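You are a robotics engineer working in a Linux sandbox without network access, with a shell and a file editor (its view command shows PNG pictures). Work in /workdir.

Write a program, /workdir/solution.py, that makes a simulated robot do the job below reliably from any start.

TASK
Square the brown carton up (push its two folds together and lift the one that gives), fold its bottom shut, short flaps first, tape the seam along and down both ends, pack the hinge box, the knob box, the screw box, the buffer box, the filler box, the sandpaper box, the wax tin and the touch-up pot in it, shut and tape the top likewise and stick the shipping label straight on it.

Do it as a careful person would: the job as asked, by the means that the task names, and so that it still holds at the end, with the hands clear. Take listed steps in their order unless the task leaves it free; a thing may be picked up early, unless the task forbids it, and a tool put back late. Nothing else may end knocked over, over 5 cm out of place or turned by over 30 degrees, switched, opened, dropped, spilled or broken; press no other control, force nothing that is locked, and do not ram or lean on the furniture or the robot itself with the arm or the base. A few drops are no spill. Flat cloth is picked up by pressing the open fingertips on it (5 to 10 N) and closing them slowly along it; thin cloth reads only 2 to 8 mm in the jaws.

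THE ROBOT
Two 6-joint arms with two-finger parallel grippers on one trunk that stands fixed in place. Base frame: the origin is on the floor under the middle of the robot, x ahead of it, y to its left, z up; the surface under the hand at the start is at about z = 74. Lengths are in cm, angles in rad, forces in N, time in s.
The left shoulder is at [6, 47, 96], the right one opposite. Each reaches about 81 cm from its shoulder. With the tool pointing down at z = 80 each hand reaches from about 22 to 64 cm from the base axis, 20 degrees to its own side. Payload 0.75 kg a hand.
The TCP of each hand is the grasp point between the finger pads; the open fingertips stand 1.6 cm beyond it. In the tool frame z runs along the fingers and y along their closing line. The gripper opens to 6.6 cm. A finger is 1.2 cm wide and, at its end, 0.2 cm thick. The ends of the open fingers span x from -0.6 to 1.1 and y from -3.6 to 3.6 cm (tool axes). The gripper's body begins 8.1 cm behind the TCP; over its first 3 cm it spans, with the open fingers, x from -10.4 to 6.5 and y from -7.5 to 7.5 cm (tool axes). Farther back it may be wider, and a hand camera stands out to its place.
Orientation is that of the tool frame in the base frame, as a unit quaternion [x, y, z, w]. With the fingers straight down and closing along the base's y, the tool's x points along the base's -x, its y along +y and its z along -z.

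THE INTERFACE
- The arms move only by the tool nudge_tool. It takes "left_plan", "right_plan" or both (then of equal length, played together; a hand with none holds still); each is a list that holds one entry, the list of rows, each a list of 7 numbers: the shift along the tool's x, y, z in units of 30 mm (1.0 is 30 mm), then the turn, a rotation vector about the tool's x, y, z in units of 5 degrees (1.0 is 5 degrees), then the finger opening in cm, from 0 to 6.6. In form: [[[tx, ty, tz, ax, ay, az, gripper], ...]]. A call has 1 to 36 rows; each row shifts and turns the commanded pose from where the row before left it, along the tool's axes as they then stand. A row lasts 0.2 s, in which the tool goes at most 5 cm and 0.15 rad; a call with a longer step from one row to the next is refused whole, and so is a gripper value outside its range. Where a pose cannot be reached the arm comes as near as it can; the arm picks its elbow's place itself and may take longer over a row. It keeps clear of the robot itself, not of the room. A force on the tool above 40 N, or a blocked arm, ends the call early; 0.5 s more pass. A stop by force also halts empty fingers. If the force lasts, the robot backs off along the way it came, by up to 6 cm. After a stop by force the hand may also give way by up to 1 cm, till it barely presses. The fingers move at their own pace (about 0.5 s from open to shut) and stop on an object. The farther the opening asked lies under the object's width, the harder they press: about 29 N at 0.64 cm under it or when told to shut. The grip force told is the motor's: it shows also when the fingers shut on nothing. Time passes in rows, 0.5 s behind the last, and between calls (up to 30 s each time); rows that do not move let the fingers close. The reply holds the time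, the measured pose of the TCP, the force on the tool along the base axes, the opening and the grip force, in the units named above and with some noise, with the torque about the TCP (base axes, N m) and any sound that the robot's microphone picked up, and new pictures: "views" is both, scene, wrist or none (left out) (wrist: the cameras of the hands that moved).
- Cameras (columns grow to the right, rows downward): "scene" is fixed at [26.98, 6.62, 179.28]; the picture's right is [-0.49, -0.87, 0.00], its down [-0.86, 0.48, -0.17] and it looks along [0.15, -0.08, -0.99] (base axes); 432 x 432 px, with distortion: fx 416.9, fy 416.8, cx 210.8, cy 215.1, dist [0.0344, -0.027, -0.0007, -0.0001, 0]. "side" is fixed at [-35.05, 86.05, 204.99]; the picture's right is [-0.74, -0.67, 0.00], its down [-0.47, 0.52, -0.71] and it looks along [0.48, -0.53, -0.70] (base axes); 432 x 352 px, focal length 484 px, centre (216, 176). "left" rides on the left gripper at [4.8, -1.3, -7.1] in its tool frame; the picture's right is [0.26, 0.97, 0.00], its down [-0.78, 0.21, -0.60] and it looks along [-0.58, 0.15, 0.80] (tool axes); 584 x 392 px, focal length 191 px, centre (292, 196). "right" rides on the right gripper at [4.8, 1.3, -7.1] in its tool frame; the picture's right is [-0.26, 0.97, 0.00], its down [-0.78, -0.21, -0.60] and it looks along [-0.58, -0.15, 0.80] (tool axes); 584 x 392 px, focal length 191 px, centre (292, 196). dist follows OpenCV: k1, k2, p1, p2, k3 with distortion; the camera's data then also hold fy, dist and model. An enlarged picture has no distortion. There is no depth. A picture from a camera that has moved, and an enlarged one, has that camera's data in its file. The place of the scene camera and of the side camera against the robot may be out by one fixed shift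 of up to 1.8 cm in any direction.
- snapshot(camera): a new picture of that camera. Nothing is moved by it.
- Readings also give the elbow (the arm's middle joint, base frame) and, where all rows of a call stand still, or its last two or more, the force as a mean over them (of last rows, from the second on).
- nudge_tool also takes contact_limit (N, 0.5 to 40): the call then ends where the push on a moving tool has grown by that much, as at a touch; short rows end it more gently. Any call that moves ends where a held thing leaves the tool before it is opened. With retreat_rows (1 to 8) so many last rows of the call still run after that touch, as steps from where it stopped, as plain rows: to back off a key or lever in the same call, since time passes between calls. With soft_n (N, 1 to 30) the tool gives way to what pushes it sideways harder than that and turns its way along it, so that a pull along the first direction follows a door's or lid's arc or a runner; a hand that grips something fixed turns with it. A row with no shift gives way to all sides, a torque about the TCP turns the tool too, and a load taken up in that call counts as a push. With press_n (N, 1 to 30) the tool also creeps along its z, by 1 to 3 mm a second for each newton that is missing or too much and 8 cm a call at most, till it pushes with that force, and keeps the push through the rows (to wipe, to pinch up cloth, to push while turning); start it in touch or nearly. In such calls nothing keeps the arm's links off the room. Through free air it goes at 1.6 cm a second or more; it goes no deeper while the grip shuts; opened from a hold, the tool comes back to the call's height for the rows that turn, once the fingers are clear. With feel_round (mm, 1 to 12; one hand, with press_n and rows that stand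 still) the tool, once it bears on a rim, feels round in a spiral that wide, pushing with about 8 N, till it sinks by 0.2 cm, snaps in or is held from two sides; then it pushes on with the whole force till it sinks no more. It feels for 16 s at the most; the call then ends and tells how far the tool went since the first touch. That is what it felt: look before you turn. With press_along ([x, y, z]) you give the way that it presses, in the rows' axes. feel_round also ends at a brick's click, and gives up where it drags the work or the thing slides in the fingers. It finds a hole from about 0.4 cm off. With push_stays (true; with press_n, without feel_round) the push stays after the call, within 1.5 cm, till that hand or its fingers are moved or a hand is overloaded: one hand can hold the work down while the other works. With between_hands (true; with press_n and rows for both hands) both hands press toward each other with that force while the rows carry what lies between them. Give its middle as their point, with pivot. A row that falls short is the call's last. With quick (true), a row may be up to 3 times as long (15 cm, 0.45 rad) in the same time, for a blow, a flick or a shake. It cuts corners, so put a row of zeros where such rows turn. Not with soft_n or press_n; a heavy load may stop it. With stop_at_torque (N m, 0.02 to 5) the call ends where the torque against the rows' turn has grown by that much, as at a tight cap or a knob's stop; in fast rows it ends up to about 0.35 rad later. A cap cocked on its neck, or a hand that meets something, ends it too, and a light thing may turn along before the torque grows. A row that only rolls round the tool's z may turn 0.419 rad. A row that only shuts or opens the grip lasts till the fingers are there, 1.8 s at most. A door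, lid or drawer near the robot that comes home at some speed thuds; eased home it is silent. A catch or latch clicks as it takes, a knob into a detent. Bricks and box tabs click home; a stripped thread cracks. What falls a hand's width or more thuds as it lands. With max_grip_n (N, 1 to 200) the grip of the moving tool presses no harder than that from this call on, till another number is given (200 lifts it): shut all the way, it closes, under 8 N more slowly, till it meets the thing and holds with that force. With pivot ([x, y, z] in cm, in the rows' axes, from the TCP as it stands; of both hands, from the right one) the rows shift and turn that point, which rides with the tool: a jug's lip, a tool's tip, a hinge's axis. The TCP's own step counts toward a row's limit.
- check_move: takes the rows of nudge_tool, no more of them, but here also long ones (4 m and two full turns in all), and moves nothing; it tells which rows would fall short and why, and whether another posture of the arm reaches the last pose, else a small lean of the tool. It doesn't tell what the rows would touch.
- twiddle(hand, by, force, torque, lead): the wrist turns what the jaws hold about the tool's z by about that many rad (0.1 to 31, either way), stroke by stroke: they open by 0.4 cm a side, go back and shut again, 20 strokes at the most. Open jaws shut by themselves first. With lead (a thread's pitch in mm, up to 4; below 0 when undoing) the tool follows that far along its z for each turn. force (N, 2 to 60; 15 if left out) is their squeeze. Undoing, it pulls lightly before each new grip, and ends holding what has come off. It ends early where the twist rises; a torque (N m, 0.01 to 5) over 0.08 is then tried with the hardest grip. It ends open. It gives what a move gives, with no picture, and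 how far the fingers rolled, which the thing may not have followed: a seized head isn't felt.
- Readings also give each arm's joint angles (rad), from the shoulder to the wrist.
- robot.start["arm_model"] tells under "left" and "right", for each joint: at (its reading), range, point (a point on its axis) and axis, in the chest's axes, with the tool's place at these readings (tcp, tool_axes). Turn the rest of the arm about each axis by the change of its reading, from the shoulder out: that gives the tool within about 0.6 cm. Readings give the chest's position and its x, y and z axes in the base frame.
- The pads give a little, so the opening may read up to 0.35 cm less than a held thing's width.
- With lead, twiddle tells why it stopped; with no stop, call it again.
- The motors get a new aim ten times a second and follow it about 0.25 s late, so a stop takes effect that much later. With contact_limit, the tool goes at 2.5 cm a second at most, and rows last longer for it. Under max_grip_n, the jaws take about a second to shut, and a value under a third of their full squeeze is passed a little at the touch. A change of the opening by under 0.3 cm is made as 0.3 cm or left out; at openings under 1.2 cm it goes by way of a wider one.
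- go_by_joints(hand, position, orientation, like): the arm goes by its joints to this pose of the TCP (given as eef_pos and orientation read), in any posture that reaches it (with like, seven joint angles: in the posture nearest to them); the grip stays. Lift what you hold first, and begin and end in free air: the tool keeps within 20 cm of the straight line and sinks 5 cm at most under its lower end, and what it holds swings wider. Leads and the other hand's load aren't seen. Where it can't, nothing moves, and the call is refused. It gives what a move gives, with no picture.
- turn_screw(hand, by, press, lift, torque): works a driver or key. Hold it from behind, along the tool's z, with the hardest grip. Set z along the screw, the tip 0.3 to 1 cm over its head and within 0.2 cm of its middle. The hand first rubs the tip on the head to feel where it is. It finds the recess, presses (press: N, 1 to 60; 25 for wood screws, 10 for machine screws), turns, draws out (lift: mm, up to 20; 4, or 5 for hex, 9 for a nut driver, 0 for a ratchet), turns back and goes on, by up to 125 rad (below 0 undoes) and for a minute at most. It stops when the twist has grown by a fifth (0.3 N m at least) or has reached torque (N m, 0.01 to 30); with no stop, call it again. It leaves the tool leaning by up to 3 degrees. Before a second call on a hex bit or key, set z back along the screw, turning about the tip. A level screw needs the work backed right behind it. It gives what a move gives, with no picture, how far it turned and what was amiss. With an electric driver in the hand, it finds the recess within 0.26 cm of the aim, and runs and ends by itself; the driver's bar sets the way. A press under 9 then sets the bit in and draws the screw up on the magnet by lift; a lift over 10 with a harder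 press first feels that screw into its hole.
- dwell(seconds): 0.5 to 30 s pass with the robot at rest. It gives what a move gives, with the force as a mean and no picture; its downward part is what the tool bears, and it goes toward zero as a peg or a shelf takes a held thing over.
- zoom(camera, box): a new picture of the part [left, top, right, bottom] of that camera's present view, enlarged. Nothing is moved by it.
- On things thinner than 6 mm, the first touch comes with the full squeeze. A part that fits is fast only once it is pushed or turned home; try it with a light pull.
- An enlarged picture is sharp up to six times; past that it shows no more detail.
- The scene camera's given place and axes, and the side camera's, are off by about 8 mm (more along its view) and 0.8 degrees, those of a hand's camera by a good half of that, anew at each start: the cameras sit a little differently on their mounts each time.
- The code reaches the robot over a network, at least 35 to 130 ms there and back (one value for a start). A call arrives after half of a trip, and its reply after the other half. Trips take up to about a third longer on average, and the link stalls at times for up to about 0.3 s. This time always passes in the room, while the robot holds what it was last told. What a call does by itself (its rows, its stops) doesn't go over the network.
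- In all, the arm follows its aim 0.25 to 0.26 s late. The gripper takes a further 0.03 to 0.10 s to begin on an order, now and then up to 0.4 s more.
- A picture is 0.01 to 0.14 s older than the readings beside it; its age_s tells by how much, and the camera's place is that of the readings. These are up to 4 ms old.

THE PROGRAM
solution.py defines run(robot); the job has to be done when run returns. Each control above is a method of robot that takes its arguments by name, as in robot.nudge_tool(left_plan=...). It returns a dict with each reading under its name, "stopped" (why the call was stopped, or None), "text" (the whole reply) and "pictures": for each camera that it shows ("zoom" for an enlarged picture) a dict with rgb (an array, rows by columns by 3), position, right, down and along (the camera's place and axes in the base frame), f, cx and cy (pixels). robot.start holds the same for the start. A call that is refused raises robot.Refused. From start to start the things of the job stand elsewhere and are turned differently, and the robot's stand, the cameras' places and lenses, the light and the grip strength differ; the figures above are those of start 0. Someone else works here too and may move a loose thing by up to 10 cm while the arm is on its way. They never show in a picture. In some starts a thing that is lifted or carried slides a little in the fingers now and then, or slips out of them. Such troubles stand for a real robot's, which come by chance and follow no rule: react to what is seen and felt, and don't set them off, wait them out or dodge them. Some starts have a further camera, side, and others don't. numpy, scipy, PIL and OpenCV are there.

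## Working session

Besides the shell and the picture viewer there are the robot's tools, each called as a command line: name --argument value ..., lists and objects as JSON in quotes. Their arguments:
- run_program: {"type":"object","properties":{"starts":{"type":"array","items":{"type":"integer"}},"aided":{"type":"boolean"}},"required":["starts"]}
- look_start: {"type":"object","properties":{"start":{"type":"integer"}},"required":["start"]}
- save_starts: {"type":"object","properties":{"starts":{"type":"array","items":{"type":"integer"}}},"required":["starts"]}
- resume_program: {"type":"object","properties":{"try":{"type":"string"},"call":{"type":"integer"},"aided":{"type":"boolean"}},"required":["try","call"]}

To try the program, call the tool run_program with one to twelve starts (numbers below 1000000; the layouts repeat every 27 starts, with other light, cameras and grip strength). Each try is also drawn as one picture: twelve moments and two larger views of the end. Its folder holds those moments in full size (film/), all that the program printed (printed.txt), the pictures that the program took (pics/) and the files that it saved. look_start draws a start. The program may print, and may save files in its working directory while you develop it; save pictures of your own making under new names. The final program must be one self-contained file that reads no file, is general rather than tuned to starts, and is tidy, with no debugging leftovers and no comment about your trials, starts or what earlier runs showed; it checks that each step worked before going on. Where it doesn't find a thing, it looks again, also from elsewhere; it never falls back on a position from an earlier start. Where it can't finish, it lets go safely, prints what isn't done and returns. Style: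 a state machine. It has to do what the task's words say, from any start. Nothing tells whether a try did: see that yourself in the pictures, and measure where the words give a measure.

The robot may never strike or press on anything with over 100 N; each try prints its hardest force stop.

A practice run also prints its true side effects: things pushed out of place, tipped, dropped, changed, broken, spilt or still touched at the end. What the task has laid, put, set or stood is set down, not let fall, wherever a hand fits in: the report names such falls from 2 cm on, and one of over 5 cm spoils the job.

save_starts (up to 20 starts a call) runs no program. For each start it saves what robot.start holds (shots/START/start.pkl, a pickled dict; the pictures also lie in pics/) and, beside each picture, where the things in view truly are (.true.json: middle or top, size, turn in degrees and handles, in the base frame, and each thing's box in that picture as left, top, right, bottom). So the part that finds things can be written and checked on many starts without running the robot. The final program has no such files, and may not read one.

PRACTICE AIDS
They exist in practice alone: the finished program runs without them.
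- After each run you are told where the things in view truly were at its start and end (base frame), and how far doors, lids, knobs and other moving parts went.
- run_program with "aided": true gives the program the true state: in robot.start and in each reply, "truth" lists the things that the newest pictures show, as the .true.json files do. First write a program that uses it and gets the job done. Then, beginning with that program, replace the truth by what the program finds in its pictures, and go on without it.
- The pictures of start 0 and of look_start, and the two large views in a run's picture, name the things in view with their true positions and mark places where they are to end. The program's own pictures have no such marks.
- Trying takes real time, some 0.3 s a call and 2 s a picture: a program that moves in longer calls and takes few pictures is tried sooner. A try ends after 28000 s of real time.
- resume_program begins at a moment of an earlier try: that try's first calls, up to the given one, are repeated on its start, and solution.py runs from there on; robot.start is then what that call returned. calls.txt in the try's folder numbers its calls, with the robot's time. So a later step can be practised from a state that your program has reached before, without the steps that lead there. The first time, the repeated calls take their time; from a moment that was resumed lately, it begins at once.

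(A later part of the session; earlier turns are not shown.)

```bash
cd /workdir; cat src/b_shapes.py; cat src/dev.py; cat tp.sh sm.sh lg.sh
```

```text
# ---------------------------------------------------------------- shapes

LONG, WIDE, HIGH, FLAP = 12.15, 8.65, 5.05, 8.5
LABEL_LONG, LABEL_WIDE, FEEDER_HIGH = 5.7, 3.8, 7.5


class Block:
    """An upright or tilted box, for keeping clear of it."""

    def __init__(self, name, pose, half):
        self.name, self.pose, self.half = name, pose, np.array(half, float)
        self.low, self.high = pose.p - abs(pose.R) @ self.half, pose.p + abs(pose.R) @ self.half

    @classmethod
    def around(cls, name, pose, points):
        low, high = points.min(axis=0), points.max(axis=0)
        return cls(name, pose @ Pose((low + high) / 2), (high - low) / 2)

    def distance(self, points):
        out = self.excess((points - self.pose.p) @ self.pose.R)
        return np.linalg.norm(np.maximum(out, 0), axis=-1) + np.minimum(out.max(axis=-1), 0)

    def excess(self, local):
        return np.abs(local) - self.half


class Cylinder(Block):
    def excess(self, local):
        return np.stack([np.hypot(local[..., 0], local[..., 1]), np.abs(local[..., 2])], axis=-1) - self.half[[0, 2]]


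def lofted(*sections):
    """Points on the skin of a body given by cross-sections (z, x low, x high, y low, y high)."""
    sections = np.array(sections, float)
    points = []
    for a, b in zip(sections, sections[1:]):
        for z, x0, x1, y0, y1 in np.linspace(a, b, int(np.abs(b - a).max() / 1.2) + 2):
            points += [(x, y, z) for x in np.linspace(x0, x1, int((x1 - x0) / 1.3) + 2)
                       for y in np.linspace(y0, y1, int((y1 - y0) / 1.3) + 2)
                       if x in (x0, x1) or y in (y0, y1) or z == sections[0, 0]]
    return np.unique(np.round(points, 2), axis=0)


FINGER = lofted((TIP, -0.4, 0.9, 0, 0.15), (-4, -2.4, 2.6, 0.45, 2.4), (-5.5, -2.9, 2.9, 0.55, 2.6), (-7.5, -2, 2, 0.7, 2.6))
BODY = {"rail": lofted((-7.5, -2, 2, -7.6, 7.6), (-10.3, -2.4, 2.4, -7.6, 7.6)),
        "wrist": lofted((-8.8, -3.9, 3.2, -2.2, 2.2), (-13.6, -3.9, 3, -2.5, 2.5), (-22, -3, 3, -3, 3)),
        "housing": lofted((-9.7, -10.4, -10, -2.3, 2.3), (-11.4, -11.4, -4, -2.3, 2.3),
                          (-12.3, -11.8, -4, -2.3, 2.3), (-14.2, -8.2, -4, -2.3, 2.3)),
        "camera": lofted((-7, 3, 6.1, -2.4, 2.4), (-9.2, 3, 6.1, -2.4, 2.4))}


def fingers(opening):
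    one = FINGER + EY * opening / 2
    return np.vstack([one, one * vec(1, -1, 1)])


@lru_cache
def hull(opening):
    """Points on the whole hand."""
    return np.vstack([fingers(opening), *BODY.values()])


def corners(low, high):
    return np.array([(x, y, z) for x in (low[0], high[0]) for y in (low[1], high[1]) for z in (low[2], high[2])], float)


def patch(x0, x1, y0, y1):
    """Points that cover a level rectangle."""
    return np.array([(x, y, 0) for x in np.linspace(x0, x1, int((x1 - x0) / 1.5) + 2)
                     for y in np.linspace(y0, y1, int((y1 - y0) / 1.5) + 2)])


def drum(centre, radius, low, high):
    return np.array([centre + radius * rz(a)[:, 0] + z * EZ for a in range(0, 360, 20) for z in (low, high)])


def flap_pose(top, end, side, degrees):
    """Frame on the hinge of the flap at an end or a side (-1 or 1): z along the flap, x out of its outer face."""
    hinge = Pose(vec(side * WIDE, end * LONG, 0.3 * abs(side)), rz(heading((side, end))))
    return top @ hinge @ Pose(R=ry(-degrees))


LYING, BOTTOM_UP, UPRIGHT = "lying", "bottom up", "upright"


class Carton:
    """The opened carton. `top` lies in the mouth that is worked on, z out of it, y along the seam, square to
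    the long wall at +x. `flaps` are the angles at that mouth: the short ones at -y and +y, the long at -x and +x."""

    def __init__(self, stance, x, y, yaw, shear=0.0, *flaps):
        self.stance, self.shear, self.flaps = stance, shear, tuple(flaps or (0, 0, 0, 0))
        self.values = vec(x, y, yaw, shear, *self.flaps)
        self.depth = 2 * HIGH + FLAP * (stance != UPRIGHT)
        self.foot = on_table(x, y, yaw)
        self.top = self.foot + EZ * (self.depth + 0.1 * (stance == UPRIGHT))
        if stance == LYING:
            self.top = self.foot @ Pose((-HIGH, 0, WIDE * (2 * cosd(shear) - 1)), ry(-90))

    def folded(self, *flaps):
        return Carton(self.stance, *self.values[:4], *flaps)

    def sheared(self, shear, turned=0):
        """The carton lying on the same spot, sheared so and turned by so much."""
        x, y, _ = self.foot @ vec(0, 2 * WIDE * (sind(self.shear) - sind(shear)), 0)
        return Carton(LYING, x, y, self.values[2] + turned, shear)

    def around(self):
        """Like cartons, shifted and turned about this one."""
        return [self] + [Carton(self.stance, *(self.values + np.r_[x, y, yaw, np.zeros(5)]))
                         for x, y in ((0, 0), (7, 0), (0, 7), (-7, 0), (0, -7)) for yaw in (-25, 25)]

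    def panels(self):
        """The corners of the four walls and the four flaps."""
        back = np.array([(WIDE, -LONG, 0), (WIDE, LONG, 0)])
        front = back + 2 * WIDE * vec(-cosd(self.shear), sind(self.shear), 0)
        edges = np.array([(front[0], back[0]), (back[1], front[1]), (front[1], front[0]), back])
        along = edges[:, 1] - edges[:, 0]
        inward = np.cross(EZ, along) / np.linalg.norm(along, axis=1, keepdims=True)
        angles = np.array(self.flaps)[:, None]
        hinges = edges + 0.3 * EZ * vec(0, 0, 1, 1)[:, None, None]
        tips = hinges + FLAP * (inward * sind(angles) + EZ * cosd(angles))[:, None]
        walls = np.concatenate([edges, edges - EZ * self.depth], axis=1)
        return self.top @ np.concatenate([walls, np.concatenate([hinges, tips], axis=1)])

    def shapes(self):
        panels = self.panels()
        return [*panels, *([panels[:2, 2:].reshape(-1, 3)] if self.stance == UPRIGHT else [])]

    def blocks(self):
        return [Block("carton", Pose((b + c) / 2, axes(c - a, b - a)),
                      (np.linalg.norm(b - a) / 2, 0.15, np.linalg.norm(c - a) / 2)) for a, b, c, _ in self.panels()]

    def points(self):
        u, v = np.mgrid[0:1:9j, 0:1:7j].reshape(2, -1, 1)
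        return np.vstack([a + u * (b - a) + v * (c - a) for a, b, c, _ in self.panels()])


ROLLER = vec(14.1, -5.15, 0)
ROLL, ROLL_RADIUS = vec(3.85, 0.7, 0), 5.3
GUN_HIGH = 2.9
GUN = np.vstack([drum(ROLL, ROLL_RADIUS, -2.9, 2.5), drum(ROLL, ROLL_RADIUS, -1, 1), drum(ROLLER, 1.2, -2.6, 2.6),
                 [vec(x, -1.7 + y, z) for x in np.arange(-15, -1.5, 1.2) for y in (-1.1, 1.1) for z in (-1.7, 1.7)]])


# ---- development helpers
import pickle, time, os, sys, types, traceback, copy
_mod=types.ModuleType('devmod'); sys.modules['devmod']=_mod
for _k,_v in list(globals().items()):
    if isinstance(_v,type) and _v.__module__==__name__: _v.__module__='devmod'; setattr(_mod,_k,_v)
np.set_printoptions(precision=2,suppress=True,linewidth=250)
DRY=os.environ.get('DRY')
LOG=open('log.txt','w',buffering=1)
def say(*a): print(re.sub(r'\[ +','[',re.sub(r'(?<=\S) +',' ',' '.join(map(str,a)))),file=LOG)
NAMES={'flat carton':'brown carton','tape gun':'red tape gun'}
class Rec:
    def __init__(s,robot):
        s.r=robot; s.start=robot.start; s.Refused=robot.Refused; s.n=0; s.truth={}; s.see(robot.start); s.clock=0
    def see(s,r):
        s.clock=r.get('clock',getattr(s,'clock',0))
        for t in r.get('truth') or []: s.truth[t['name']]=dict(t,n=s.n)
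    def __getattr__(s,name):
        if name.startswith('__'): raise AttributeError
        f=getattr(s.r,name)
        def g(**k):
            r=f(**k); s.n+=1; s.see(r); return r
        return g
def logged(name,show):
    f=globals()[name]
    def g(*a,**k):
        t=time.time(); r=f(*a,**k); say('  PLAN',name,show(r,*a),'%.1fs'%(time.time()-t)); return r
    globals()[name]=g
logged('plan_squaring',lambda r,*a:'%.2f slide %s shift %s x %s stop %s lead %s'%(r[0],(a[0].inv()@r[1].blank).p[:2],r[1].shift,r[1].x,r[1].stop_style,r[1].lead_style))
logged('plan_standing',lambda r,*a:'%.2f lift %s early %s yaw %s swing %.0f'%(r[0],r[1].lift,r[1].early,r[1].goal.values[2],np.degrees(np.arcsin(-r[1].pinch.R[1,2]))))
logged('plan_gun_grip',lambda r,*a:'off %.0f'%r.gap(GUN_GRIP)[1])
logged('plan_label',lambda r,*a:'%.2f %s'%r)
logged('plan_packing',lambda r,i,pk,f,pl,o:'%s %.2f %s %s at %s best pick %.2f'%(i.name,r[0],r[1] and tuple(r[1]),r[2],np.round(pl,1),pk[0][0] if pk else -9))
logged('pick_options',lambda r,i,*a:'%s %s %d'%(i.name,i.pose.p[:2].round(),len(r)))
logged('plan_setting_aside',lambda r,i,*a:'%s %.2f %s %s -> %s'%(i.name,r[0],r[1] and tuple(r[1]),i.pose.p[:2].round(),r[2] and r[2].p[:2]))
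logged('plan_dragging',lambda r,i,*a:'%s %.2f %s %s'%(i.name,r[0],r[1],r[2][2].p))
_route=route
def route(arm,goal,obstacles):
    t=time.time(); p=_route(arm,goal,obstacles)
    c=[clearance(arm_points(arm.hand,q,arm.grip,arm.load),obstacles) for q in p]; k=int(np.argmin(c))
    if c[k]<.7 or time.time()-t>2:
        P=arm_points(arm.hand,p[k],arm.grip,arm.load); say('  ROUTE',arm.hand,'room %.1f at %d/%d'%(c[k],k,len(p)),min(obstacles,key=lambda o:o.distance(P).min()).name,'%.1fs'%(time.time()-t))
    return p
class DevMotion(Motion):
    job=None
    def trace(s,paths,**o):
        w=[]
        for h,p in paths.items():
            p=np.array(p); sl=[slack(q) for q in p]; k=int(np.argmin(sl))
            if sl[k]<2 or p[:,2].max()>164: w.append('%s slack %.0f at %d/%d q=%s'%(h,sl[k],k,len(p),np.round(p[k])))
            if np.abs(p[:,4]).min()<8 and sys._getframe(1).f_code.co_name=='move': w.append('%s singular %.0f'%(h,np.abs(p[:,4]).min()))
        if DRY and sys._getframe(1).f_code.co_name=='move':
            n=len(p); low={}; j=s.job; W=j.obstacles(j.carton,j.blank)+[BENCH_TOP] if j.state not in('pack','take_label') else j.obstacles()
            for k in range(0,n):
                pts={h:arm_points(h,paths[h][k] if h in paths else a.q,a.grip,a.load if j.state=='tape' else None) for h,a in s.arms.items()}
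                for h in paths:
                    for B in W:
                        d=clearance(pts[h],[B])
                        if d<low.get((h,B.name),(-1.05 if B.name=='bench' and j.state in('square','open_up','clear') else .3,))[0]: low[h,B.name]=(d,k)
                if np.linalg.norm(pts[LEFT].mean(0)-pts[RIGHT].mean(0))<35:
                    d=cKDTree(pts[LEFT]).query(pts[RIGHT],distance_upper_bound=3)[0].min()
                    if d<low.get(('hands',''),(1.2,))[0]: low['hands','']=(d,k)
            w+=['%s/%s %.1f at %d/%d'%(*key,*v,n) for key,v in low.items()]
        if w: say('  WARN',where(),'; '.join(w))
        return super().trace(paths,**o)
    def play(s,commands,**o):
        if DRY:
            for h in commands:
                a=s.arms[h]; a.joints=a.aim.copy(); a.command=commands[h][-1]; a.reported=forward(h,a.joints); a.opening=a.grip
            s.robot.n+=1; s.robot.clock+=.2*len(commands[h])+.6; s.heard.update(['snap']*where().startswith('tear_off')); return
        r=super().play(commands,**o); t=''
        for h in commands:
            a=s.arms[h]; t+=' %s %s e%s F%s g%.1f'%(h[0],np.round(a.tip,1),np.round(a.pose.p-a.goal.p,1),np.round(a.force).astype(int),a.opening)
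        extra=[l for l in s.reply['text'].split('\n') if not re.match(r'(left|right)_(eef_pos|orientation|force|wrist_torque|opening|gripper_force|joint angles|elbow|mean force):|chest|clock|stops so|(left|right) joints allow',l)]
        say(s.robot.n,'%.0f'%s.reply['clock'],where(),t,*extra)
        if any('heard' in l and not re.fullmatch(r'heard: (rip|snap)',l) for l in extra) or r: say('  NOTE',s.robot.n,where(),*extra)
        return r
def where():
    f=sys._getframe(1); skip=('play','trace','move','go','push','travel','where','swing','jaws','roll','lead','press','_press','lower','carry','look_at','view_carton')
    while f.f_code.co_name in skip: f=f.f_back
    return '%s:%d'%(f.f_code.co_name,f.f_lineno)
class DevJob(Job):
    state=''
    def __init__(s,robot):
        super().__init__(Rec(robot)); s.motion=DevMotion(s.robot); s.arms=s.motion.arms; s.motion.job=s
    def true(s,name,fresh=12):
        t=s.robot.truth.get(NAMES.get(name,name)); return t if t and t['n']>=s.robot.n-fresh else None
    def err(s,thing):
        t=s.true(thing.name,30)
        if not t or thing.pose is None: return '?'
        yaw=t['yaw']+90*(thing.name in('flat carton','shipping label'))
        return '%s %.0f'%(np.round(thing.pose.p[:2]-t['centre'][:2],1),wrap(thing.yaw-yaw,90 if 'knob' in thing.name else 180)*(not getattr(thing,'round',0)))
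    def carton_truth(s,c):
        t=s.true('brown carton')
        if not t: return '?'
        T={k[13:]:v['now'] for k,v in s.robot.truth.items() if 'now' in v and v['n']>=s.robot.n-12}
        w=[f(T[k]) for k,f in(('right wall',float),('left wall',float),('back wall',lambda v:180-v)) if k in T]
        front=c.panels()[2]; mid=(front[0]+front[1])/2; mid=mid-c.top.R[:,2]*HIGH
        if c.stance==UPRIGHT: mid=c.top@vec(WIDE,0,-HIGH)
        m='top' if c.stance==UPRIGHT else 'bottom'; order=('back','front') if c.stance==UPRIGHT else ('front','back')
        return 'err %s yaw %.0f tilt %s wall %s/%.0f flaps %s / %s'%(np.round(mid-t['centre'],1),wrap(c.values[2]-t['yaw']-90,180),t['tilt'],w[:1],90-c.shear,[T.get('%s %s flap'%(k,m)) for k in('right','left',*order)],np.round(c.flaps))
    def keep(s,tag,views,*more):
        with open('views.pkl','ab') as f:
            out=[]
            for v in views:
                u=copy.copy(v); u.colours=None; u.arm=copy.copy(v.arm); u.rgb=cv2.imencode('.png',v.rgb)[1]; out.append(u)
            pickle.dump((tag,s.robot.n,out,more,s.robot.truth),f)
    def save(s):
        d={k:v for k,v in vars(s).items() if k not in('robot','motion')}
        if s.clutter is not None:
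            if not os.path.exists('clutter.pkl'): pickle.dump(s.clutter,open('clutter.pkl','wb'))
            d.pop('clutter'); d['fixed']=[b for b in s.fixed if b is not s.clutter]
        with open('state.pkl','ab') as f: pickle.dump((s.robot.n,d),f)
    def restore(s,run,n):
        f=open('/workdir/runs/%s/state.pkl'%run,'rb')
        while 1:
            k,d=pickle.load(f)
            if k==n: break
        vars(s).update(d); s.motion.arms=s.arms; s.robot.n=n; s.clutter=pickle.load(open('/workdir/runs/%s/clutter.pkl'%run,'rb'))
        s.fixed.append(s.clutter)
        if 'clock' in s.robot.start: s.motion.take(s.robot.start)
    def search(s,thing,views,near=None):
        before=thing.pose; r=super().search(thing,views,near)
        if before is not None: say('  SEARCH',thing.name,r,before.p[:2],'->',thing.pose.p[:2],s.err(thing))
        return r
    def follow(s,thing,views):
        before=thing.pose; m=refit(views,thing)[1]; r=super().follow(thing,views)
        say('  SEE',thing.name,r,'m%.2f'%m,'moved %.1f'%thing.pose.gap(before)[0],'err',s.err(thing))
        if len(views)<9 or thing is s.blank: s.keep('follow',views,thing)
        return r
    def check_stowed(s,item,hand):
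        super().check_stowed(item,hand); t=s.true(item.name)
        say('  STOWED',item.name,s.packed[item.name].p,'true',t and (np.round(s.carton.foot.inv()@t['centre'],1),wrap(t['yaw']-s.carton.values[2]-90,180).round(),t['tilt']))
    def bend(s,plan,angle):
        k=SABOTAGE.pop(s.number,None)
        if k: plan.LAST=96; s.robot.dwell=lambda seconds: s.robot.__getattr__('dwell')(seconds=k)
        try: return super().bend(plan,angle)
        finally: vars(s.robot).pop('dwell',None)
    def squeeze(s):
        F=super().squeeze(); L,R=s.arms.values(); say('  SQUEEZE %.0f %.2f'%(F,np.linalg.norm(L.tip-R.tip)-np.linalg.norm(L.goal.ahead(TIP).p-R.goal.ahead(TIP).p))); return F
JOB=[None]
_fit_carton=fit_carton
def fit_carton(views,guesses,loose=(12,12,12,12)):
    j=JOB[0]; t=time.time(); c,m=_fit_carton(views,guesses,loose); say('  CARTON',j.state,c.stance,len(views),'m%.2f'%m,np.round(c.values[:3],1),j.carton_truth(c),'%.1fs'%(time.time()-t))
    j.keep('carton',views,guesses,loose,c); return c,m
_fit_hanging_gun=fit_hanging_gun
def fit_hanging_gun(views,gun,tool,hanging):
    j=JOB[0]; h,m=_fit_hanging_gun(views,gun,tool,hanging); t=j.true('tape gun'); G=tool@h.inv(); N=tool@hanging.inv(); e=''
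    if t:
        d=unit(np.array(t['centre'])-t['handles'][0]); z=unit(G.R[:,2]-d*(d@G.R[:,2])); T=Pose(t['centre'],axes(z,turn(z,-10.36)@d)); C=j.carton.top.R
        e='roller err %s nominal err %s'%((G@ROLLER-T@ROLLER)@C,(N@ROLLER-T@ROLLER)@C)
    say('  GUN m%.2f'%m,len(views),h.p-hanging.p,'%.1f'%h.gap(hanging)[1],e); j.keep('gun',views,gun,tool,h); return h,m
_press=Taping.press
def press(s,stretch,cm):
    r=_press(s,stretch,cm); j=s.worker; o=''; snap='SNAP' if s.heard['snap'] else ''
    if DRY:
        r=(cm%2==0) and (stretch is not SEAM or cm>0) or stretch is SEAM and cm==23; r=r if stretch is not FAR_END else cm%2==1; s.lengths+=r; s.silent*=not r; return r
    if j.robot.truth and TRUE_ROLLER and (stretch is not SEAM or cm in(0,12,23) or s.silent>1):
        j.robot.snapshot(camera='right'); t=j.true('tape gun',0); c=j.true('brown carton',400)
        if t and c:
            G=j.arms[RIGHT].pose@s.hanging.inv(); d=unit(np.array(t['centre'])-t['handles'][0]); z=unit(G.R[:,2]-d*(d@G.R[:,2])); T=Pose(t['centre'],axes(z,turn(z,-10.36)@d))
            yaw=j.carton.values[2]; yaw+=wrap(c['yaw']+90-yaw,180); C=Pose(c['centre'],rz(yaw))@Pose((-WIDE if j.carton.stance==UPRIGHT else WIDE,0,HIGH)); o=C.inv()@(T@ROLLER)
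            a=C.R.T@T.R[:,0]; o='%.1f,%.1f,%.1f,L%.0f'%(*o,np.degrees(np.arctan2(-a[1],-a[2])))
    say('  TAPE','NSF'[[stretch is x for x in(NEAR_END,SEAM,FAR_END)].index(True)],'%g'%cm,'%.1f'%s.aside,'%.2f'%s.deeper,'RIP' if r else '-',s.lengths,snap or '.',o or '.','trim',s.trim); return r
Taping.press=press
TRUE_ROLLER=False
class DryJob(DevJob):
    def survey(s):
        import json,glob
        T={t['name']:t for f in glob.glob('/workdir/shots/%s/pics/*.true.json'%DRY) for t in json.load(open(f))['things']}
        T.update(pickle.load(open('/workdir/extra.pkl','rb')).get(int(DRY),{}))
        c=T['brown carton']; s.blank.pose=K=on_table(*c['centre'][:2],wrap(c['yaw']+90,180))
        g=T.get('red tape gun'); s.gun.pose=on_table(*g['centre'][:2],g['yaw']) if g else on_table(max(K.p[0],40)+5,K.p[1]-41+min(0,5-heading(K.R[:,0]))*.2,10)
        l=T['shipping label']; s.label.pose=on_table(*l['centre'][:2],l['yaw']+90)
        for n,i in s.items.items(): i.pose=on_table(*T[n]['centre'][:2],T[n]['yaw'])
        r=([t['centre'] for n,t in T.items() if n=='end rail']+[(0,min((32.5,37.5,42.5),key=lambda y:abs(y-46-K.p[1])))])[0]; dx=5*(int(DRY) in(6,15)); y=r[1]
        C=s.clutter=Clutter.__new__(Clutter); cells=np.moveaxis(np.indices(C.CELLS),0,-1)+C.low
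        front=max(69+dx,max(i.pose.p[0] for i in s.items.values() if abs(i.pose.p[1]-y+35)<24)+3.3)
        B=[Block('',Pose((45.5+dx,y,74)),(10,4.5,4)),Block('',Pose((30.5+dx,y+4,74)),(2.2,7.5,3)),Block('',Pose((front+15,y-38,74)),(15,20,40)),Block('',Pose((45+dx,y+25,74)),(9,14,4))]+[Block('',Pose((x+dx,y,74)),(1.5,2.8,21)) for x in(39,45.5,52)]
        solid=np.min([b.distance(cells) for b in B],axis=0)<0
        C.field=np.float32(ndimage.distance_transform_edt(~solid)-ndimage.distance_transform_edt(solid))-.5
        C.inland=ndimage.distance_transform_edt((cells[:,:,0,0]>22+dx)&(cells[:,:,0,1]>y-97))
        s.choose_workplace(); s.fixed.append(C)
        for h,a in s.arms.items(): a.joints=postures(h,SURVEY[-1][h==RIGHT])[0][0]; a.aim=a.joints.copy()
        return 'clear'
    def see(s,*hands): return [None]
    def locate(s,thing,views=()): pass
    def holds(s,*a): return True
    def squeeze(s): return 22
    def lower(s,h,r): s.push(**{h:r})
    def gives(s,plan,h):
        a=np.r_[0:31:5]; s.push(left=list(map(plan.stop,a)),right=list(map(plan.lead,a))); return True
    def check_stowed(s,*a): pass
    def save(s): pass
if DRY:
    def fit_carton(views,guesses,loose=None):
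        if len(views)<2: say('  WARN',JOB[0].state,'views',len(views))
        return guesses[0],1
    def fit_hanging_gun(views,gun,tool,hanging):
        if len(views)<2: say('  WARN gun views',len(views))
        return hanging,1
    def refit(views,thing): return thing.pose,1
RESUME={}
STOP_AT=os.environ.get("STOP")
def run(robot):
    job=JOB[0]=(DryJob if DRY else DevJob)(robot); job.state='survey'
    k=int(re.search(r'start(\d+)',os.getcwd()).group(1)) if not DRY else 0
    job.number=k
    if k in RESUME and not DRY: job.restore(*RESUME[k])
    visits=Counter()
    try:
        while job.state not in('done',STOP_AT) and job.robot.clock<CUT:
            visits[job.state]+=1
            if visits[job.state]>min(MOST_VISITS.get(job.state,6),PATIENCE if job.state=='recover' else 99):
                job.state='done' if job.state=='give_up' else 'give_up'; continue
            job.save(); say('STATE',job.state,job.robot.n,'t %.0f'%job.robot.clock)
            try: job.state=getattr(job,job.state)()
            except (Trouble,robot.Refused) as e:
                say('TROUBLE',job.state,job.robot.n,e,[f.lineno for f in traceback.extract_tb(e.__traceback__)[1:3]])
                if DRY: raise
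                job.robot.snapshot(camera='scene'); job.state=job.state if job.state=='give_up' else 'recover'
    except Exception as e:
        say('FAIL',job.state,job.robot.n,repr(e),'' if isinstance(e,Trouble) else traceback.format_exc())
    if not DRY: job.robot.snapshot(camera='scene')
    say('END',job.state,job.robot.n,'t %.0f'%job.robot.clock,job.undone)
PATIENCE=3
CUT=1250
SABOTAGE={}
#!/bin/bash
# tp.sh run start : compact tape passes
awk '/^STATE tape/{printf "\n @%s ",$3;k=""} /^  TAPE/{if($2!=k){printf " %s:",$2;k=$2;c=-1}; v=$4"/"$5; if($3!=c+1)printf "<%s>",$3; c=$3; if(v!=w&&!(v=="0.0/0.00"&&$3==0))printf "(%s)",v; w=v; printf "%s%s",($6=="RIP"?"*":"-"),($8=="SNAP"?"S":""); if($9!="."&&T)printf "[%s]",$9; n=$7} /^STATE return_gun/{printf " =%s",n} /^TROUBLE/{printf " TROUBLE "} END{print ""}' T=$3 $(ls -d runs/$1*_start$2|tail -1)/log.txt
#!/bin/bash
# sm.sh runprefix : short summary
for d in $(ls -d runs/$1*_start* | sort -t t -k3 -n); do echo "== ${d#runs/} $(awk '/^STATE/{if($2!=p){if(c>1)printf "x%d",c; printf " %s",$2;c=0};c++;p=$2}' $d/log.txt | sed 's/ survey//; s/ fold_short fold_long/ FOLD/g; s/ fetch_gun tape return_gun check_seam/ TAPE/g; s/ take_label lay_label press_label finish/ LABEL/; s/ open_up assess/ OPEN/g; s/ recover/ R/g' | cut -c1-300) | $(grep -E '^END' $d/log.txt | cut -d' ' -f2-5) | wall $(grep 'CARTON assess lying' $d/log.txt | sed -E 's/.*wall \[([0-9]*).*/\1/' | head -6| tr '\n' ' ')"; grep -E "^TROUBLE|^FAIL|NOTE${2:+|$2}" $d/log.txt | grep -vE "NOTE.*(passed its limit|heard: snap, rip)" | sed 's/ (the readings are.*//; s/the force on the tool passed its limit at//; s/stopped in //' | cut -c1-130 | head -${3:-5}; done
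#!/bin/bash
# lg.sh runprefix start from-pattern
f=$(ls -d runs/$1*_start$2 | tail -1)/log.txt
awk "/${3:-STATE}/{f=1} f" $f | grep -v "^END" | cut -c1-${4:-190} | head -${5:-60}
```

```bash
cd /workdir; ./sm.sh 089 '' 6; for s in 27 30 33 38 43 49 51; do echo "== $s"; ./tp.sh 089 $s; done
```

```text
== 089_start27  clearx2 OPEN stand FOLD TAPE fetch_gun R assess TAPE TAPE TAPE TAPE turn_over pack | recover 729 t 1262 | wall 85 
  NOTE 232 fetch_gun:2078 row 8 (right hand): the held thing left the tool; the commanded pose is now the measured one
TROUBLE fetch_gun 232 row 8 (right hand): the held thing left the tool; the commanded pose is now the measured one [2078, 1537]
  NOTE 727 stow:2223 row 1 (left hand): the held thing left the tool; the commanded pose is now the measured one
TROUBLE pack 727 row 1 (left hand): the held thing left the tool; the commanded pose is now the measured one [2216, 2223]
== 089_start28  clearx2 OPEN square assess square assess square assess square assess square assess square assess stand R assess stand R assess stand R assess stand give_up | done 271 t 568 | wall 37 39 39 39 39 39 
  NOTE 57 park:1555 heard: thud
  NOTE 201 settle:386 left hand out of reach, approached as far as the arm can: row 1 (row 1: the arm would meet the robot's body;
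TROUBLE stand 224 the carton does not look as it should [2019, 1645]
  NOTE 238 stand:2008 left hand out of reach, approached as far as the arm can: row 18 (row 18: the arm would meet the robot's bod
TROUBLE stand 238 left hand out of reach, approached as far as the arm can: row 18 (row 18: the arm would meet the robot's body; s
  NOTE 252 stand:2008 left hand out of reach, approached as far as the arm can: row 32 (row 32: the arm would meet the robot's bod
== 089_start30  clear OPEN stand FOLD TAPE TAPE turn_over packx9 FOLD fetch_gun tape R assess fetch_gun tape | recover 687 t 1307 | wall 85 
  NOTE 579 seek:1695 row 8 (right hand): the arm was blocked; the commanded pose is now the measured one
TROUBLE tape 579 row 8 (right hand): the arm was blocked; the commanded pose is now the measured one [2112, 1710]
TROUBLE tape 685 row 5 (right hand): the arm was blocked; the commanded pose is now the measured one [2112, 1708]
== 089_start32  clearx3 open_up R clear open_up R clear open_up R clear open_up give_up | done 162 t 294 | wall 
TROUBLE open_up 75 row 4 (left hand):  42 N
  NOTE 80 park:1555 heard: thud
TROUBLE open_up 98 row 4 (left hand):  40 N
  NOTE 103 park:1555 heard: thud
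TROUBLE open_up 133 row 4 (left hand):  42 N
TROUBLE open_up 155 row 4 (left hand):  40 N
== 089_start33  clearx2 OPEN stand FOLD TAPE TAPE TAPE TAPE turn_over packx5 R assess pack | pack 711 t 1268 | wall 87 
  NOTE 655 pick:1856 row 4 (left hand): the held thing left the tool; the commanded pose is now the measured one
TROUBLE pack 655 row 4 (left hand): the held thing left the tool; the commanded pose is now the measured one [2215, 1856]
== 089_start35  clearx2 OPEN square R assess square R assess square R assess square give_up | done 268 t 479 | wall 27 27 27 27 
TROUBLE square 123 the buffer box is nowhere to be seen [1938, 1801]
TROUBLE square 171 the buffer box is nowhere to be seen [1938, 1801]
TROUBLE square 218 the buffer box is nowhere to be seen [1938, 1801]
TROUBLE square 265 the buffer box is nowhere to be seen [1938, 1801]
== 089_start38  clear R clearx2 OPEN stand FOLD fetch_gun tape return_gun R assess TAPE turn_over packx6 R assess packx5 FOLD TAPE fetch_gun tape | recover 744 t 1302 | wall 91 
  NOTE 14 pick:1856 row 4 (left hand): the held thing left the tool; the commanded pose is now the measured one
TROUBLE clear 14 row 4 (left hand): the held thing left the tool; the commanded pose is now the measured one [1783, 1801]
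  NOTE 228 return_gun:2126 row 1 (right hand): the held thing left the tool; the commanded pose is now the measured one
TROUBLE return_gun 228 row 1 (right hand): the held thing left the tool; the commanded pose is now the measured one [2126, 1537]
TROUBLE pack 451 the fingers missed the knob box [2215, 1852]
  NOTE 598 seek:1695 heard: rip, rip
== 089_start39  clearx2 OPEN square assess stand R assess stand R assess stand R assess stand give_up | done 182 t 366 | wall 29 37 37 36 35 35 
  NOTE 117 stand:2008 left hand out of reach, approached as far as the arm can: row 21 (row 21: the arm would meet the robot's bod
TROUBLE stand 117 left hand out of reach, approached as far as the arm can: row 21 (row 21: the arm would meet the robot's body; s
  NOTE 140 stand:2008 left hand out of reach, approached as far as the arm can: row 18 (row 18: the arm would meet the robot's bod
TROUBLE stand 140 left hand out of reach, approached as far as the arm can: row 18 (row 18: the arm would meet the robot's body; s
  NOTE 162 stand:2008 left hand out of reach, approached as far as the arm can: row 28 (row 28: the arm would meet the robot's bod
TROUBLE stand 162 left hand out of reach, approached as far as the arm can: row 28 (row 28: the arm would meet the robot's body; s
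== 089_start43  clearx2 OPEN stand FOLD TAPE TAPE turn_over packx9 fold_short R assess FOLD R assess FOLD R assess FOLD give_up | done 617 t 1181 | wall 86 
  NOTE 464 stow:2226 row 6 (left hand): the force on the tool changed by as much as was asked; the commanded pose now lies on the 
TROUBLE fold_short 496 row 26 (left hand):  50 N
  NOTE 521 fold_short:2040 right hand out of reach, approached as far as the arm can: row 1 (row 1: the arm can't take that pose f
TROUBLE fold_long 535 row 12 (right hand):  41 N
TROUBLE fold_long 572 row 12 (right hand):  40 N
TROUBLE fold_long 609 row 11 (right hand):  40 N
== 089_start44  clearx2 open_up R clear OPEN R assess R assess give_up | done 170 t 302 | wall 98 76 44 55 43 
TROUBLE open_up 78 row 4 (left hand):  40 N
  NOTE 82 draw_back:1570 heard: thud
TROUBLE assess 125 row 6 (right hand):  57 N
TROUBLE assess 145 the carton does not look as it should [1972, 1645]
TROUBLE assess 165 the carton does not look as it should [1972, 1645]
== 089_start49  clear R clear OPEN stand FOLD TAPE TAPE TAPE TAPE turn_over packx10 fold_short | fold_long 718 t 1301 | wall 86 
TROUBLE clear 27 the fingers missed the hinge box [1783, 1801]
== 089_start51  clear OPEN stand FOLD fetch_gun tape R assess TAPE fetch_gun tape R assess fetch_gun tape R assess fetch_gun tape give_up | done 633 t 940 | wall 86 
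TROUBLE tape 190 row 8 (right hand):  40 N
TROUBLE tape 546 row 4 (right hand):  40 N
  NOTE 578 measure_gun:2085 right hand out of reach, approached as far as the arm can: row 20 (row 20: the arm is stretched; short
TROUBLE tape 578 right hand out of reach, approached as far as the arm can: row 20 (row 20: the arm is stretched; short by 1.1 cm 
  NOTE 619 tape:2102 right hand out of reach, approached as far as the arm can: row 28 (row 28: the arm is stretched; short by 0.6
TROUBLE tape 619 right hand out of reach, approached as far as the arm can: row 28 (row 28: the arm is stretched; short by 0.6 cm 
== 27

 @122  N:**-* S:*-*-*-*-*-*-*-*-*-*---<20>(0.0/0.40)-<20>(1.1/0.30)*-*- F:(1.1/0.00)*---<2>(1.1/0.40)-<2>(2.2/0.30)-<2>(0.0/0.30)-<2>(1.1/0.75)-<2>(3.1/0.40)-<2>(-0.9/0.40)-S =16 TROUBLE 
 @257  N:**-* S:**-*-*-*-*-*-*-*-*-*-*-- F:**-- =17
 @348  N:*-*- S:*--*-*-*-*-*-*-*-*-*-*--<23.4>(0.0/0.40)-<23.4>(1.1/0.30)-<23.4>(-1.1/0.30)-<23.4>(0.0/0.75)-<23.4>(2.0/0.40)-<23.4>(-2.0/0.40)- F:**--<3.4>(0.0/0.40)-<3.4>(1.1/0.30)-<3.4>(-1.1/0.30)-<3.4>(0.0/0.75)-<3.4>(2.0/0.40)-<3.4>(-2.0/0.40)- =15
 @465  N:**-* S:**-*-*-*-*-*-*-*-*-*-*-- F:-<0>(0.0/0.40)-<0>(1.1/0.30)*---<2>(1.1/0.40)-<2>(2.2/0.30)*- =17
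 @567  N:**-* S:**-*-*-*-*-*-*-*-*-*-*-- F:-<0>(0.0/0.40)-<0>(1.1/0.30)-<0>(-1.1/0.30)-<0>(0.0/0.75)-<0>(2.0/0.40)-<0>(-2.0/0.40)-(0.0/0.00)---<2>(0.0/0.40)-<2>(1.1/0.30)-<2>(-1.1/0.30)-<2>(0.0/0.75)-<2>(2.0/0.40)-<2>(-2.0/0.40)- =15 TROUBLE 
== 30

 @121  N:**-* S:*-*-*-*-*-*-*-*-*-*-*-*- F:*---<2>(0.0/0.40)-<2>(1.1/0.30)-<2>(-1.1/0.30)-<2>(0.0/0.75)-<2>(2.0/0.40)-<2>(-2.0/0.40)- =16
 @219  N:**-* S:*-*-*-*-*-*-*-*-*-*-*-*- F:**-- =17
 @506  N:*-*- S:*-*-*-*-*-*-*-*-*-*-*-*- F:*---<2>(0.0/0.40)-<2>(1.1/0.30)-<2>(-1.1/0.30)-<2>(0.0/0.75)-<2>(2.0/0.40)- TROUBLE 
 @612  N:-<0>(0.0/0.40)-<0>(1.1/0.30)*---<2>(1.1/0.40)*- S:(1.1/0.00)-*-*--*-**---<11>(1.1/0.40)*--*-*-**-*-* F:(1.1/0.00)*-- TROUBLE 
== 33

 @131  N:*-*- S:--<0>(0.0/0.40)*-*-*-*---<8>-<8>(1.1/0.40)-<8>(-1.1/0.40)*--**-*--*-**---<22>*- F:(-1.1/0.00)*---<2>(-1.1/0.40)-<2>(0.0/0.30)*-<3.4>(0.0/0.40)-<3.4>(1.1/0.30)-<3.4>(-1.1/0.30)-<3.4>(0.0/0.75)-<3.4>(2.0/0.40)-<3.4>(-2.0/0.40)- =16
 @260  N:**-* S:**-*-*-*-*-*-*---<15>(0.0/0.40)*-*-*-*-- F:***- =18
 @356  N:**-* S:-*-*--**--*-**-*-*-*-*-- F:**-* =17
 @450  N:**-* S:-*-*-*-*-*--**--*-*--*--<23.4>(0.0/0.40)-<23.4>(1.1/0.30)-<23.4>(-1.1/0.30)-<23.4>(0.0/0.75)-<23.4>(2.0/0.40)-<23.4>(-2.0/0.40)- F:*-*-<3.4>(0.0/0.40)-<3.4>(1.1/0.30)-<3.4>(-1.1/0.30)-<3.4>(0.0/0.75)-<3.4>(2.0/0.40)-<3.4>(-2.0/0.40)- =15 TROUBLE 
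== 38
 TROUBLE 
 @131  N:*-*- S:*--*-*-*-*-*-*---<15>(0.0/0.40)*-*-**---<22>*- F:*---<2>(0.0/0.40)-<2>(1.1/0.30)*-<3.4>(1.1/0.40)-<3.4>(2.2/0.30)-<3.4>(0.0/0.30)-<3.4>(1.1/0.75)-<3.4>(3.1/0.40)-<3.4>(-0.9/0.40)- =16 TROUBLE 
 @251  N:**-* S:-**-*-*-*-*-*-**---<17>(0.0/0.40)-<17>(1.1/0.30)-<17>(-1.1/0.30)-<17>(0.0/0.75)-<17>(2.0/0.40)-<17>(-2.0/0.40)-<19>(0.0/0.00)*-*-- F:**-* =17 TROUBLE 
 @555  N:-<0>(0.0/0.40)**-* S:*-*-*-*-*-*---<12>(0.0/0.40)**-*--*-*-*- F:*---<2>(0.0/0.40)-<2>(1.1/0.30)-<2>(-1.1/0.30)-<2>(0.0/0.75)-<2>(2.0/0.40)-<2>(-2.0/0.40)-S =16
 @662  N:**-- S:**---<3>(0.0/0.40)*---<5>-<5>(1.1/0.40)-<5>(-1.1/0.40)-<5>(0.0/0.75)-<5>(2.0/0.40)*-*-*-*-*-*-*-*-*-- F:(2.0/0.00)-<0>(2.0/0.40)*---<2>- TROUBLE 
== 43

 @124  N:*---<2>(0.0/0.40)** S:*-*-*-*-*-*-*--*-**-*--* F:---<1>(0.0/0.40)-<1>(1.1/0.30)-<1>(-1.1/0.30)-<1>(0.0/0.75)-<1>(2.0/0.40)-<1>(-2.0/0.40)-<3>(0.0/0.00)-<3.4>(0.0/0.40)-<3.4>(1.1/0.30)-<3.4>(-1.1/0.30)-<3.4>(0.0/0.75)-<3.4>(2.0/0.40)-<3.4>(-2.0/0.40)-S =15
 @242  N:**-* S:**--*-*-*-**-*--**-*-*-- F:*---<2>(0.0/0.40)-<2>(1.1/0.30)-<2>(-1.1/0.30)-<2>(0.0/0.75)-<2>(2.0/0.40)-<2>(-2.0/0.40)- =16 TROUBLE  TROUBLE  TROUBLE  TROUBLE 
== 49
 TROUBLE 
 @140  N:***- S:-**-*-*-*--**-*--**-*-*- F:*---<2>(0.0/0.40)-<2>(1.1/0.30)-<2>(-1.1/0.30)-<2>(0.0/0.75)-<2>(2.0/0.40)-<2>(-2.0/0.40)- =16
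 @245  N:**-* S:*-*-*-*-*-*---<12>(0.0/0.40)**-*-*-*-*-- F:*---<2>(0.0/0.40)-<2>(1.1/0.30)-<2>(-1.1/0.30)-<2>(0.0/0.75)-<2>(2.0/0.40)-<2>(-2.0/0.40)- =16
 @350  N:**** S:-**-*-*-*-*-**-*-*--**-- F:*-*- =18
 @440  N:**** S:-*-*-*-*-*-*-*-*-*-*-*-- F:*-*- =17
== 51

 @110  N:**-* S:*-**--**--**--*-*-**--*- F:--<0>(0.0/0.40)-<0>(1.1/0.30)*---<2>(1.1/0.40)-<2>(2.2/0.30)-<2>(0.0/0.30)-<2>(1.1/0.75)- TROUBLE 
 @219  N:-<0>(0.0/0.40)*---<2>-<2>(1.1/0.40)-<2>(-1.1/0.40)-<2>(0.0/0.75)-<2>(2.0/0.40)-<2>(-2.0/0.40)- S:---<1>(0.0/0.40)-<1>(1.1/0.30)-<1>(-1.1/0.30)-<1>(0.0/0.75)-<1>(2.0/0.40)-<1>(-2.0/0.40)-<3>(0.0/0.00)*--*---<8>(0.0/0.40)*-**-*--**-*-*-* F:**--<3.4>(0.0/0.40)-<3.4>(1.1/0.30)-<3.4>(-1.1/0.30)-<3.4>(0.0/0.75)-<3.4>(2.0/0.40)-<3.4>(-2.0/0.40)- =14
 @357  N:-<0>(0.0/0.40)-<0>(1.1/0.30)-<0>(-1.1/0.30)-<0>(0.0/0.75)-<0>(2.0/0.40)-<0>(-2.0/0.40)-(0.0/0.00)---<2>(0.0/0.40)-<2>(1.1/0.30)-<2>(-1.1/0.30)-<2>(0.0/0.75)-<2>(2.0/0.40)-<2>(-2.0/0.40)- S:---<1>(0.0/0.40)-<1>(1.1/0.30)-<1>(-1.1/0.30)-<1>(0.0/0.75)-<1>(2.0/0.40)-<1>(-2.0/0.40)-<3>(0.0/0.00)---<4>(0.0/0.40)-<4>(1.1/0.30)-<4>(-1.1/0.30)-<4>(0.0/0.75)-<4>(2.0/0.40)-<4>(-2.0/0.40)-<6>(0.0/0.00)---<7>(0.0/0.40)-<7>(1.1/0.30)-<7>(-1.1/0.30)-<7>(0.0/0.75)-<7>(2.0/0.40)-<7>(-2.0/0.40)-<9>(0.0/0.00)---<10>(0.0/0.40)-<10>(1.1/0.30)-<10>(-1.1/0.30)-<10>(0.0/0.75)-<10>(2.0/0.40)-<10>(-2.0/0.40)-<12>(0.0/0.00)---<13>(0.0/0.40)-<13>(1.1/0.30)-<13>(-1.1/0.30)-<13>(0.0/0.75)-<13>(2.0/0.40)-<13>(-2.0/0.40)-<15>(0.0/0.00)---<16>(0.0/0.40)-<16>(1.1/0.30)-<16>(-1.1/0.30)-<16>(0.0/0.75)-<16>(2.0/0.40)-<16>(-2.0/0.40)-<18>(0.0/0.00)---<19>(0.0/0.40)-<19>(1.1/0.30)-<19>(-1.1/0.30)-<19>(0.0/0.75)-<19>(2.0/0.40)-<19>(-2.0/0.40)-<21>(0.0/0.00)---<22>(0.0/0.40)-<22>(1.1/0.30)-<22>(-1.1/0.30)-<22>(0.0/0.75)-<22>(2.0/0.40)-<22>(-2.0/0.40)- TROUBLE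 
 @577  TROUBLE 
 @608  TROUBLE 
```

```bash
cd /workdir; for s in 30 49 43; do echo "== $s"; ./tp.sh 089 $s 1 | sed -E 's/ S:.*(\[[^]]*\]) F:/ S:..\1 F:/' | cut -c1-900; done
```

```text
== 30

 @121  N:*[0.7,-13.9,-4.1,L-16]*[0.5,-13.7,-2.9,L-17]-[0.7,-13.8,-2.0,L-16]*[0.9,-13.8,-0.9,L-17] S:..[-0.6,11.6,1.4,L16] F:*[-1.4,13.6,-2.2,L60]-[-1.9,13.6,-3.3,L59]-[-2.3,13.6,-4.5,L59]-[-2.2,13.7,-5.4,L58]<2>(0.0/0.40)-[-3.0,13.7,-4.8,L56]<2>(1.1/0.30)-[-2.1,13.8,-5.0,L55]<2>(-1.1/0.30)-[-4.6,13.9,-5.1,L55]<2>(0.0/0.75)-[-4.1,14.0,-5.6,L53]<2>(2.0/0.40)-[-2.0,13.9,-5.4,L53]<2>(-2.0/0.40)-[-6.1,14.1,-5.5,L53] =16
 @219  N:*[0.6,-13.8,-4.3,L-16]*[0.5,-13.7,-3.2,L-16]-[0.8,-13.9,-2.3,L-16]*[0.7,-13.9,-1.2,L-16] S:..[-0.8,11.9,1.4,L15] F:*[-1.0,13.4,-1.5,L61]*[-1.2,13.6,-2.7,L60]-[-1.6,13.5,-3.3,L60]-[-1.5,13.6,-4.8,L59] =17
 @506  N:*[0.4,-13.6,-3.2,L-17]-[0.3,-13.8,-2.4,L-16]*[0.3,-13.8,-1.6,L-16]-[0.5,-13.7,-0.4,L-17] S:..[-1.1,12.5,1.3,L15] F:*[-1.1,13.6,-1.0,L63]-[-1.4,13.5,-2.0,L63]-[-1.4,13.6,-3.1,L62]-[-1.6,13.6,-4.1,L62]<2>(0.0/0.40)-[-2.5,13.8,-3.9,L59]<2>(1.1/0.30)-[-1.9,13.9,-3.7,L59]<2>(-1.1/0.30)-[-4.0,13.7,-3.7,L59]<2>(0.0/0.75)-[-3.9,13.9,-4.2,L57]<2>(2.0/0.40)-[-3.0,13.9,-6.0,L61] TROUBLE 
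 @612  N:-[0.1,-13.7,-2.7,L-18]<0>(0.0/0.40)-[0.1,-13.6,-2.7,L-18]<0>(1.1/0.30)*[1.7,-13.6,-2.8,L-19]-[1.6,-13.7,-1.8,L-18]-[1.6,-13.8,-0.9,L-18]-[1.4,-13.7,-0.0,L-18]<2>(1.1/0.40)*[1.3,-13.7,-1.0,L-18]-[1.4,-13.5,0.3,L-19] S:..[-0.6,10.2,1.5,L16] F:(1.1/0.00)*[-0.5,13.6,-0.8,L64]-[-0.4,13.6,-1.8,L64]-[-1.4,13.6,-5.3,L67] TROUBLE 
== 49
 TROUBLE 
 @140  N:*[0.2,-14.0,-3.8,L-16]*[0.3,-13.9,-2.7,L-16]*[0.5,-14.0,-1.5,L-17]-[0.2,-13.9,-0.7,L-17] S:..[0.1,11.4,1.4,L16] F:*[-0.9,13.3,-2.6,L60]-[-1.0,13.5,-3.7,L58]-[-1.5,13.6,-5.0,L58]-[-1.7,13.6,-6.0,L57]<2>(0.0/0.40)-[-2.1,13.7,-5.5,L54]<2>(1.1/0.30)-[-1.1,13.6,-5.5,L54]<2>(-1.1/0.30)-[-3.5,13.8,-5.6,L54]<2>(0.0/0.75)-[-2.6,13.9,-6.0,L51]<2>(2.0/0.40)-[-0.8,13.7,-5.8,L53]<2>(-2.0/0.40)-[-5.1,14.1,-6.0,L52] =16
 @245  N:*[0.3,-13.9,-4.0,L-15]*[0.2,-14.0,-3.1,L-15]-[0.6,-13.8,-2.0,L-15]*[0.5,-13.9,-1.0,L-14] S:..[-0.8,13.0,0.5,L14] F:*[-0.7,13.6,-2.7,L60]-[-1.3,13.6,-3.8,L59]-[-1.6,13.5,-4.8,L59]-[-1.9,13.6,-5.7,L59]<2>(0.0/0.40)-[-2.5,13.8,-5.6,L55]<2>(1.1/0.30)-[-1.5,13.8,-5.6,L55]<2>(-1.1/0.30)-[-3.5,13.8,-5.5,L55]<2>(0.0/0.75)-[-3.2,14.0,-6.2,L52]<2>(2.0/0.40)-[-1.4,14.0,-6.1,L53]<2>(-2.0/0.40)-[-5.4,14.1,-6.4,L52] =16
 @350  N:*[0.5,-13.9,-4.0,L-15]*[0.6,-13.9,-2.8,L-15]*[0.5,-13.8,-1.7,L-15]*[0.3,-13.9,-1.0,L-15] S:..[-0.6,12.6,0.9,L14] F:*[-0.9,13.5,-2.6,L60]-[-1.2,13.4,-3.4,L60]*[-1.3,13.4,-4.4,L60]-[-1.4,13.4,-5.5,L59] =18
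 @440  N:*[0.3,-13.8,-3.7,L-15]*[0.5,-13.9,-2.8,L-15]*[0.5,-13.8,-1.8,L-15]*[0.5,-13.8,-0.8,L-15] S:..[-0.3,12.9,0.7,L15] F:*[0.7,13.4,-2.4,L61]-[0.3,13.3,-3.4,L61]*[0.3,13.4,-4.6,L60]-[0.1,13.5,-5.8,L59] =17
== 43

 @124  N:*[-0.1,-13.8,-4.2,L-17]-[0.2,-13.6,-3.0,L-18]-[0.1,-13.7,-1.8,L-18]-[0.2,-13.8,-1.0,L-17]<2>(0.0/0.40)*[-0.0,-13.8,-2.3,L-16]*[0.2,-13.7,-1.3,L-15] S:..[-1.2,11.5,1.5,L15] F:-[-2.9,13.8,-3.2,L57]-[-3.0,13.9,-4.1,L56]-[-3.2,13.8,-4.7,L57]<1>(0.0/0.40)-[-3.4,13.8,-4.1,L56]<1>(1.1/0.30)-[-2.3,13.9,-3.9,L56]<1>(-1.1/0.30)-[-4.7,13.9,-3.9,L56]<1>(0.0/0.75)-[-4.4,14.2,-4.8,L52]<1>(2.0/0.40)-[-2.7,14.0,-3.7,L55]<1>(-2.0/0.40)-[-6.7,14.1,-3.9,L55]<3>(0.0/0.00)-[-4.7,14.0,-5.6,L57]<3.4>(0.0/0.40)-[-4.9,14.1,-6.4,L55]<3.4>(1.1/0.30)-[-3.5,14.2,-6.4,L55]<3.4>(-1.1/0.30)-[-5.7,14.2,-6.3,L55]<3.4>(0.0/0.75)-[-5.3,14.3,-6.9,L53]<3.4>(2.0/0.40)-[-3.3,14.0,-5.9,L56]<3.4>(-2.0/0.40)-S[-7.2,14.2,-6.2,L55] =15
 @242  N:*[0.4,-13.8,-4.2,L-15]*[0.5,-13.9,-3.1,L-15]-[0.4,-14.0,-2.2,L-14]*[0.9,-13.9,-1.3,L-15] S:..[-0.8,12.7,1.0,L15] F:*[-1.6,13.5,-2.7,L61]-[-1.8,13.6,-3.8,L60]-[-2.1,13.5,-4.5,L60]-[-2.1,13.6,-5.7,L59]<2>(0.0/0.40)-[-2.7,13.8,-5.5,L56]<2>(1.1/0.30)-[-1.9,13.7,-5.4,L57]<2>(-1.1/0.30)-[-4.0,13.7,-5.1,L57]<2>(0.0/0.75)-[-3.4,13.8,-5.7,L55]<2>(2.0/0.40)-[-1.8,13.9,-5.5,L55]<2>(-2.0/0.40)-[-5.7,13.9,-5.3,L56] =16 TROUBLE  TROUBLE  TROUBLE  TROUBLE 
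```

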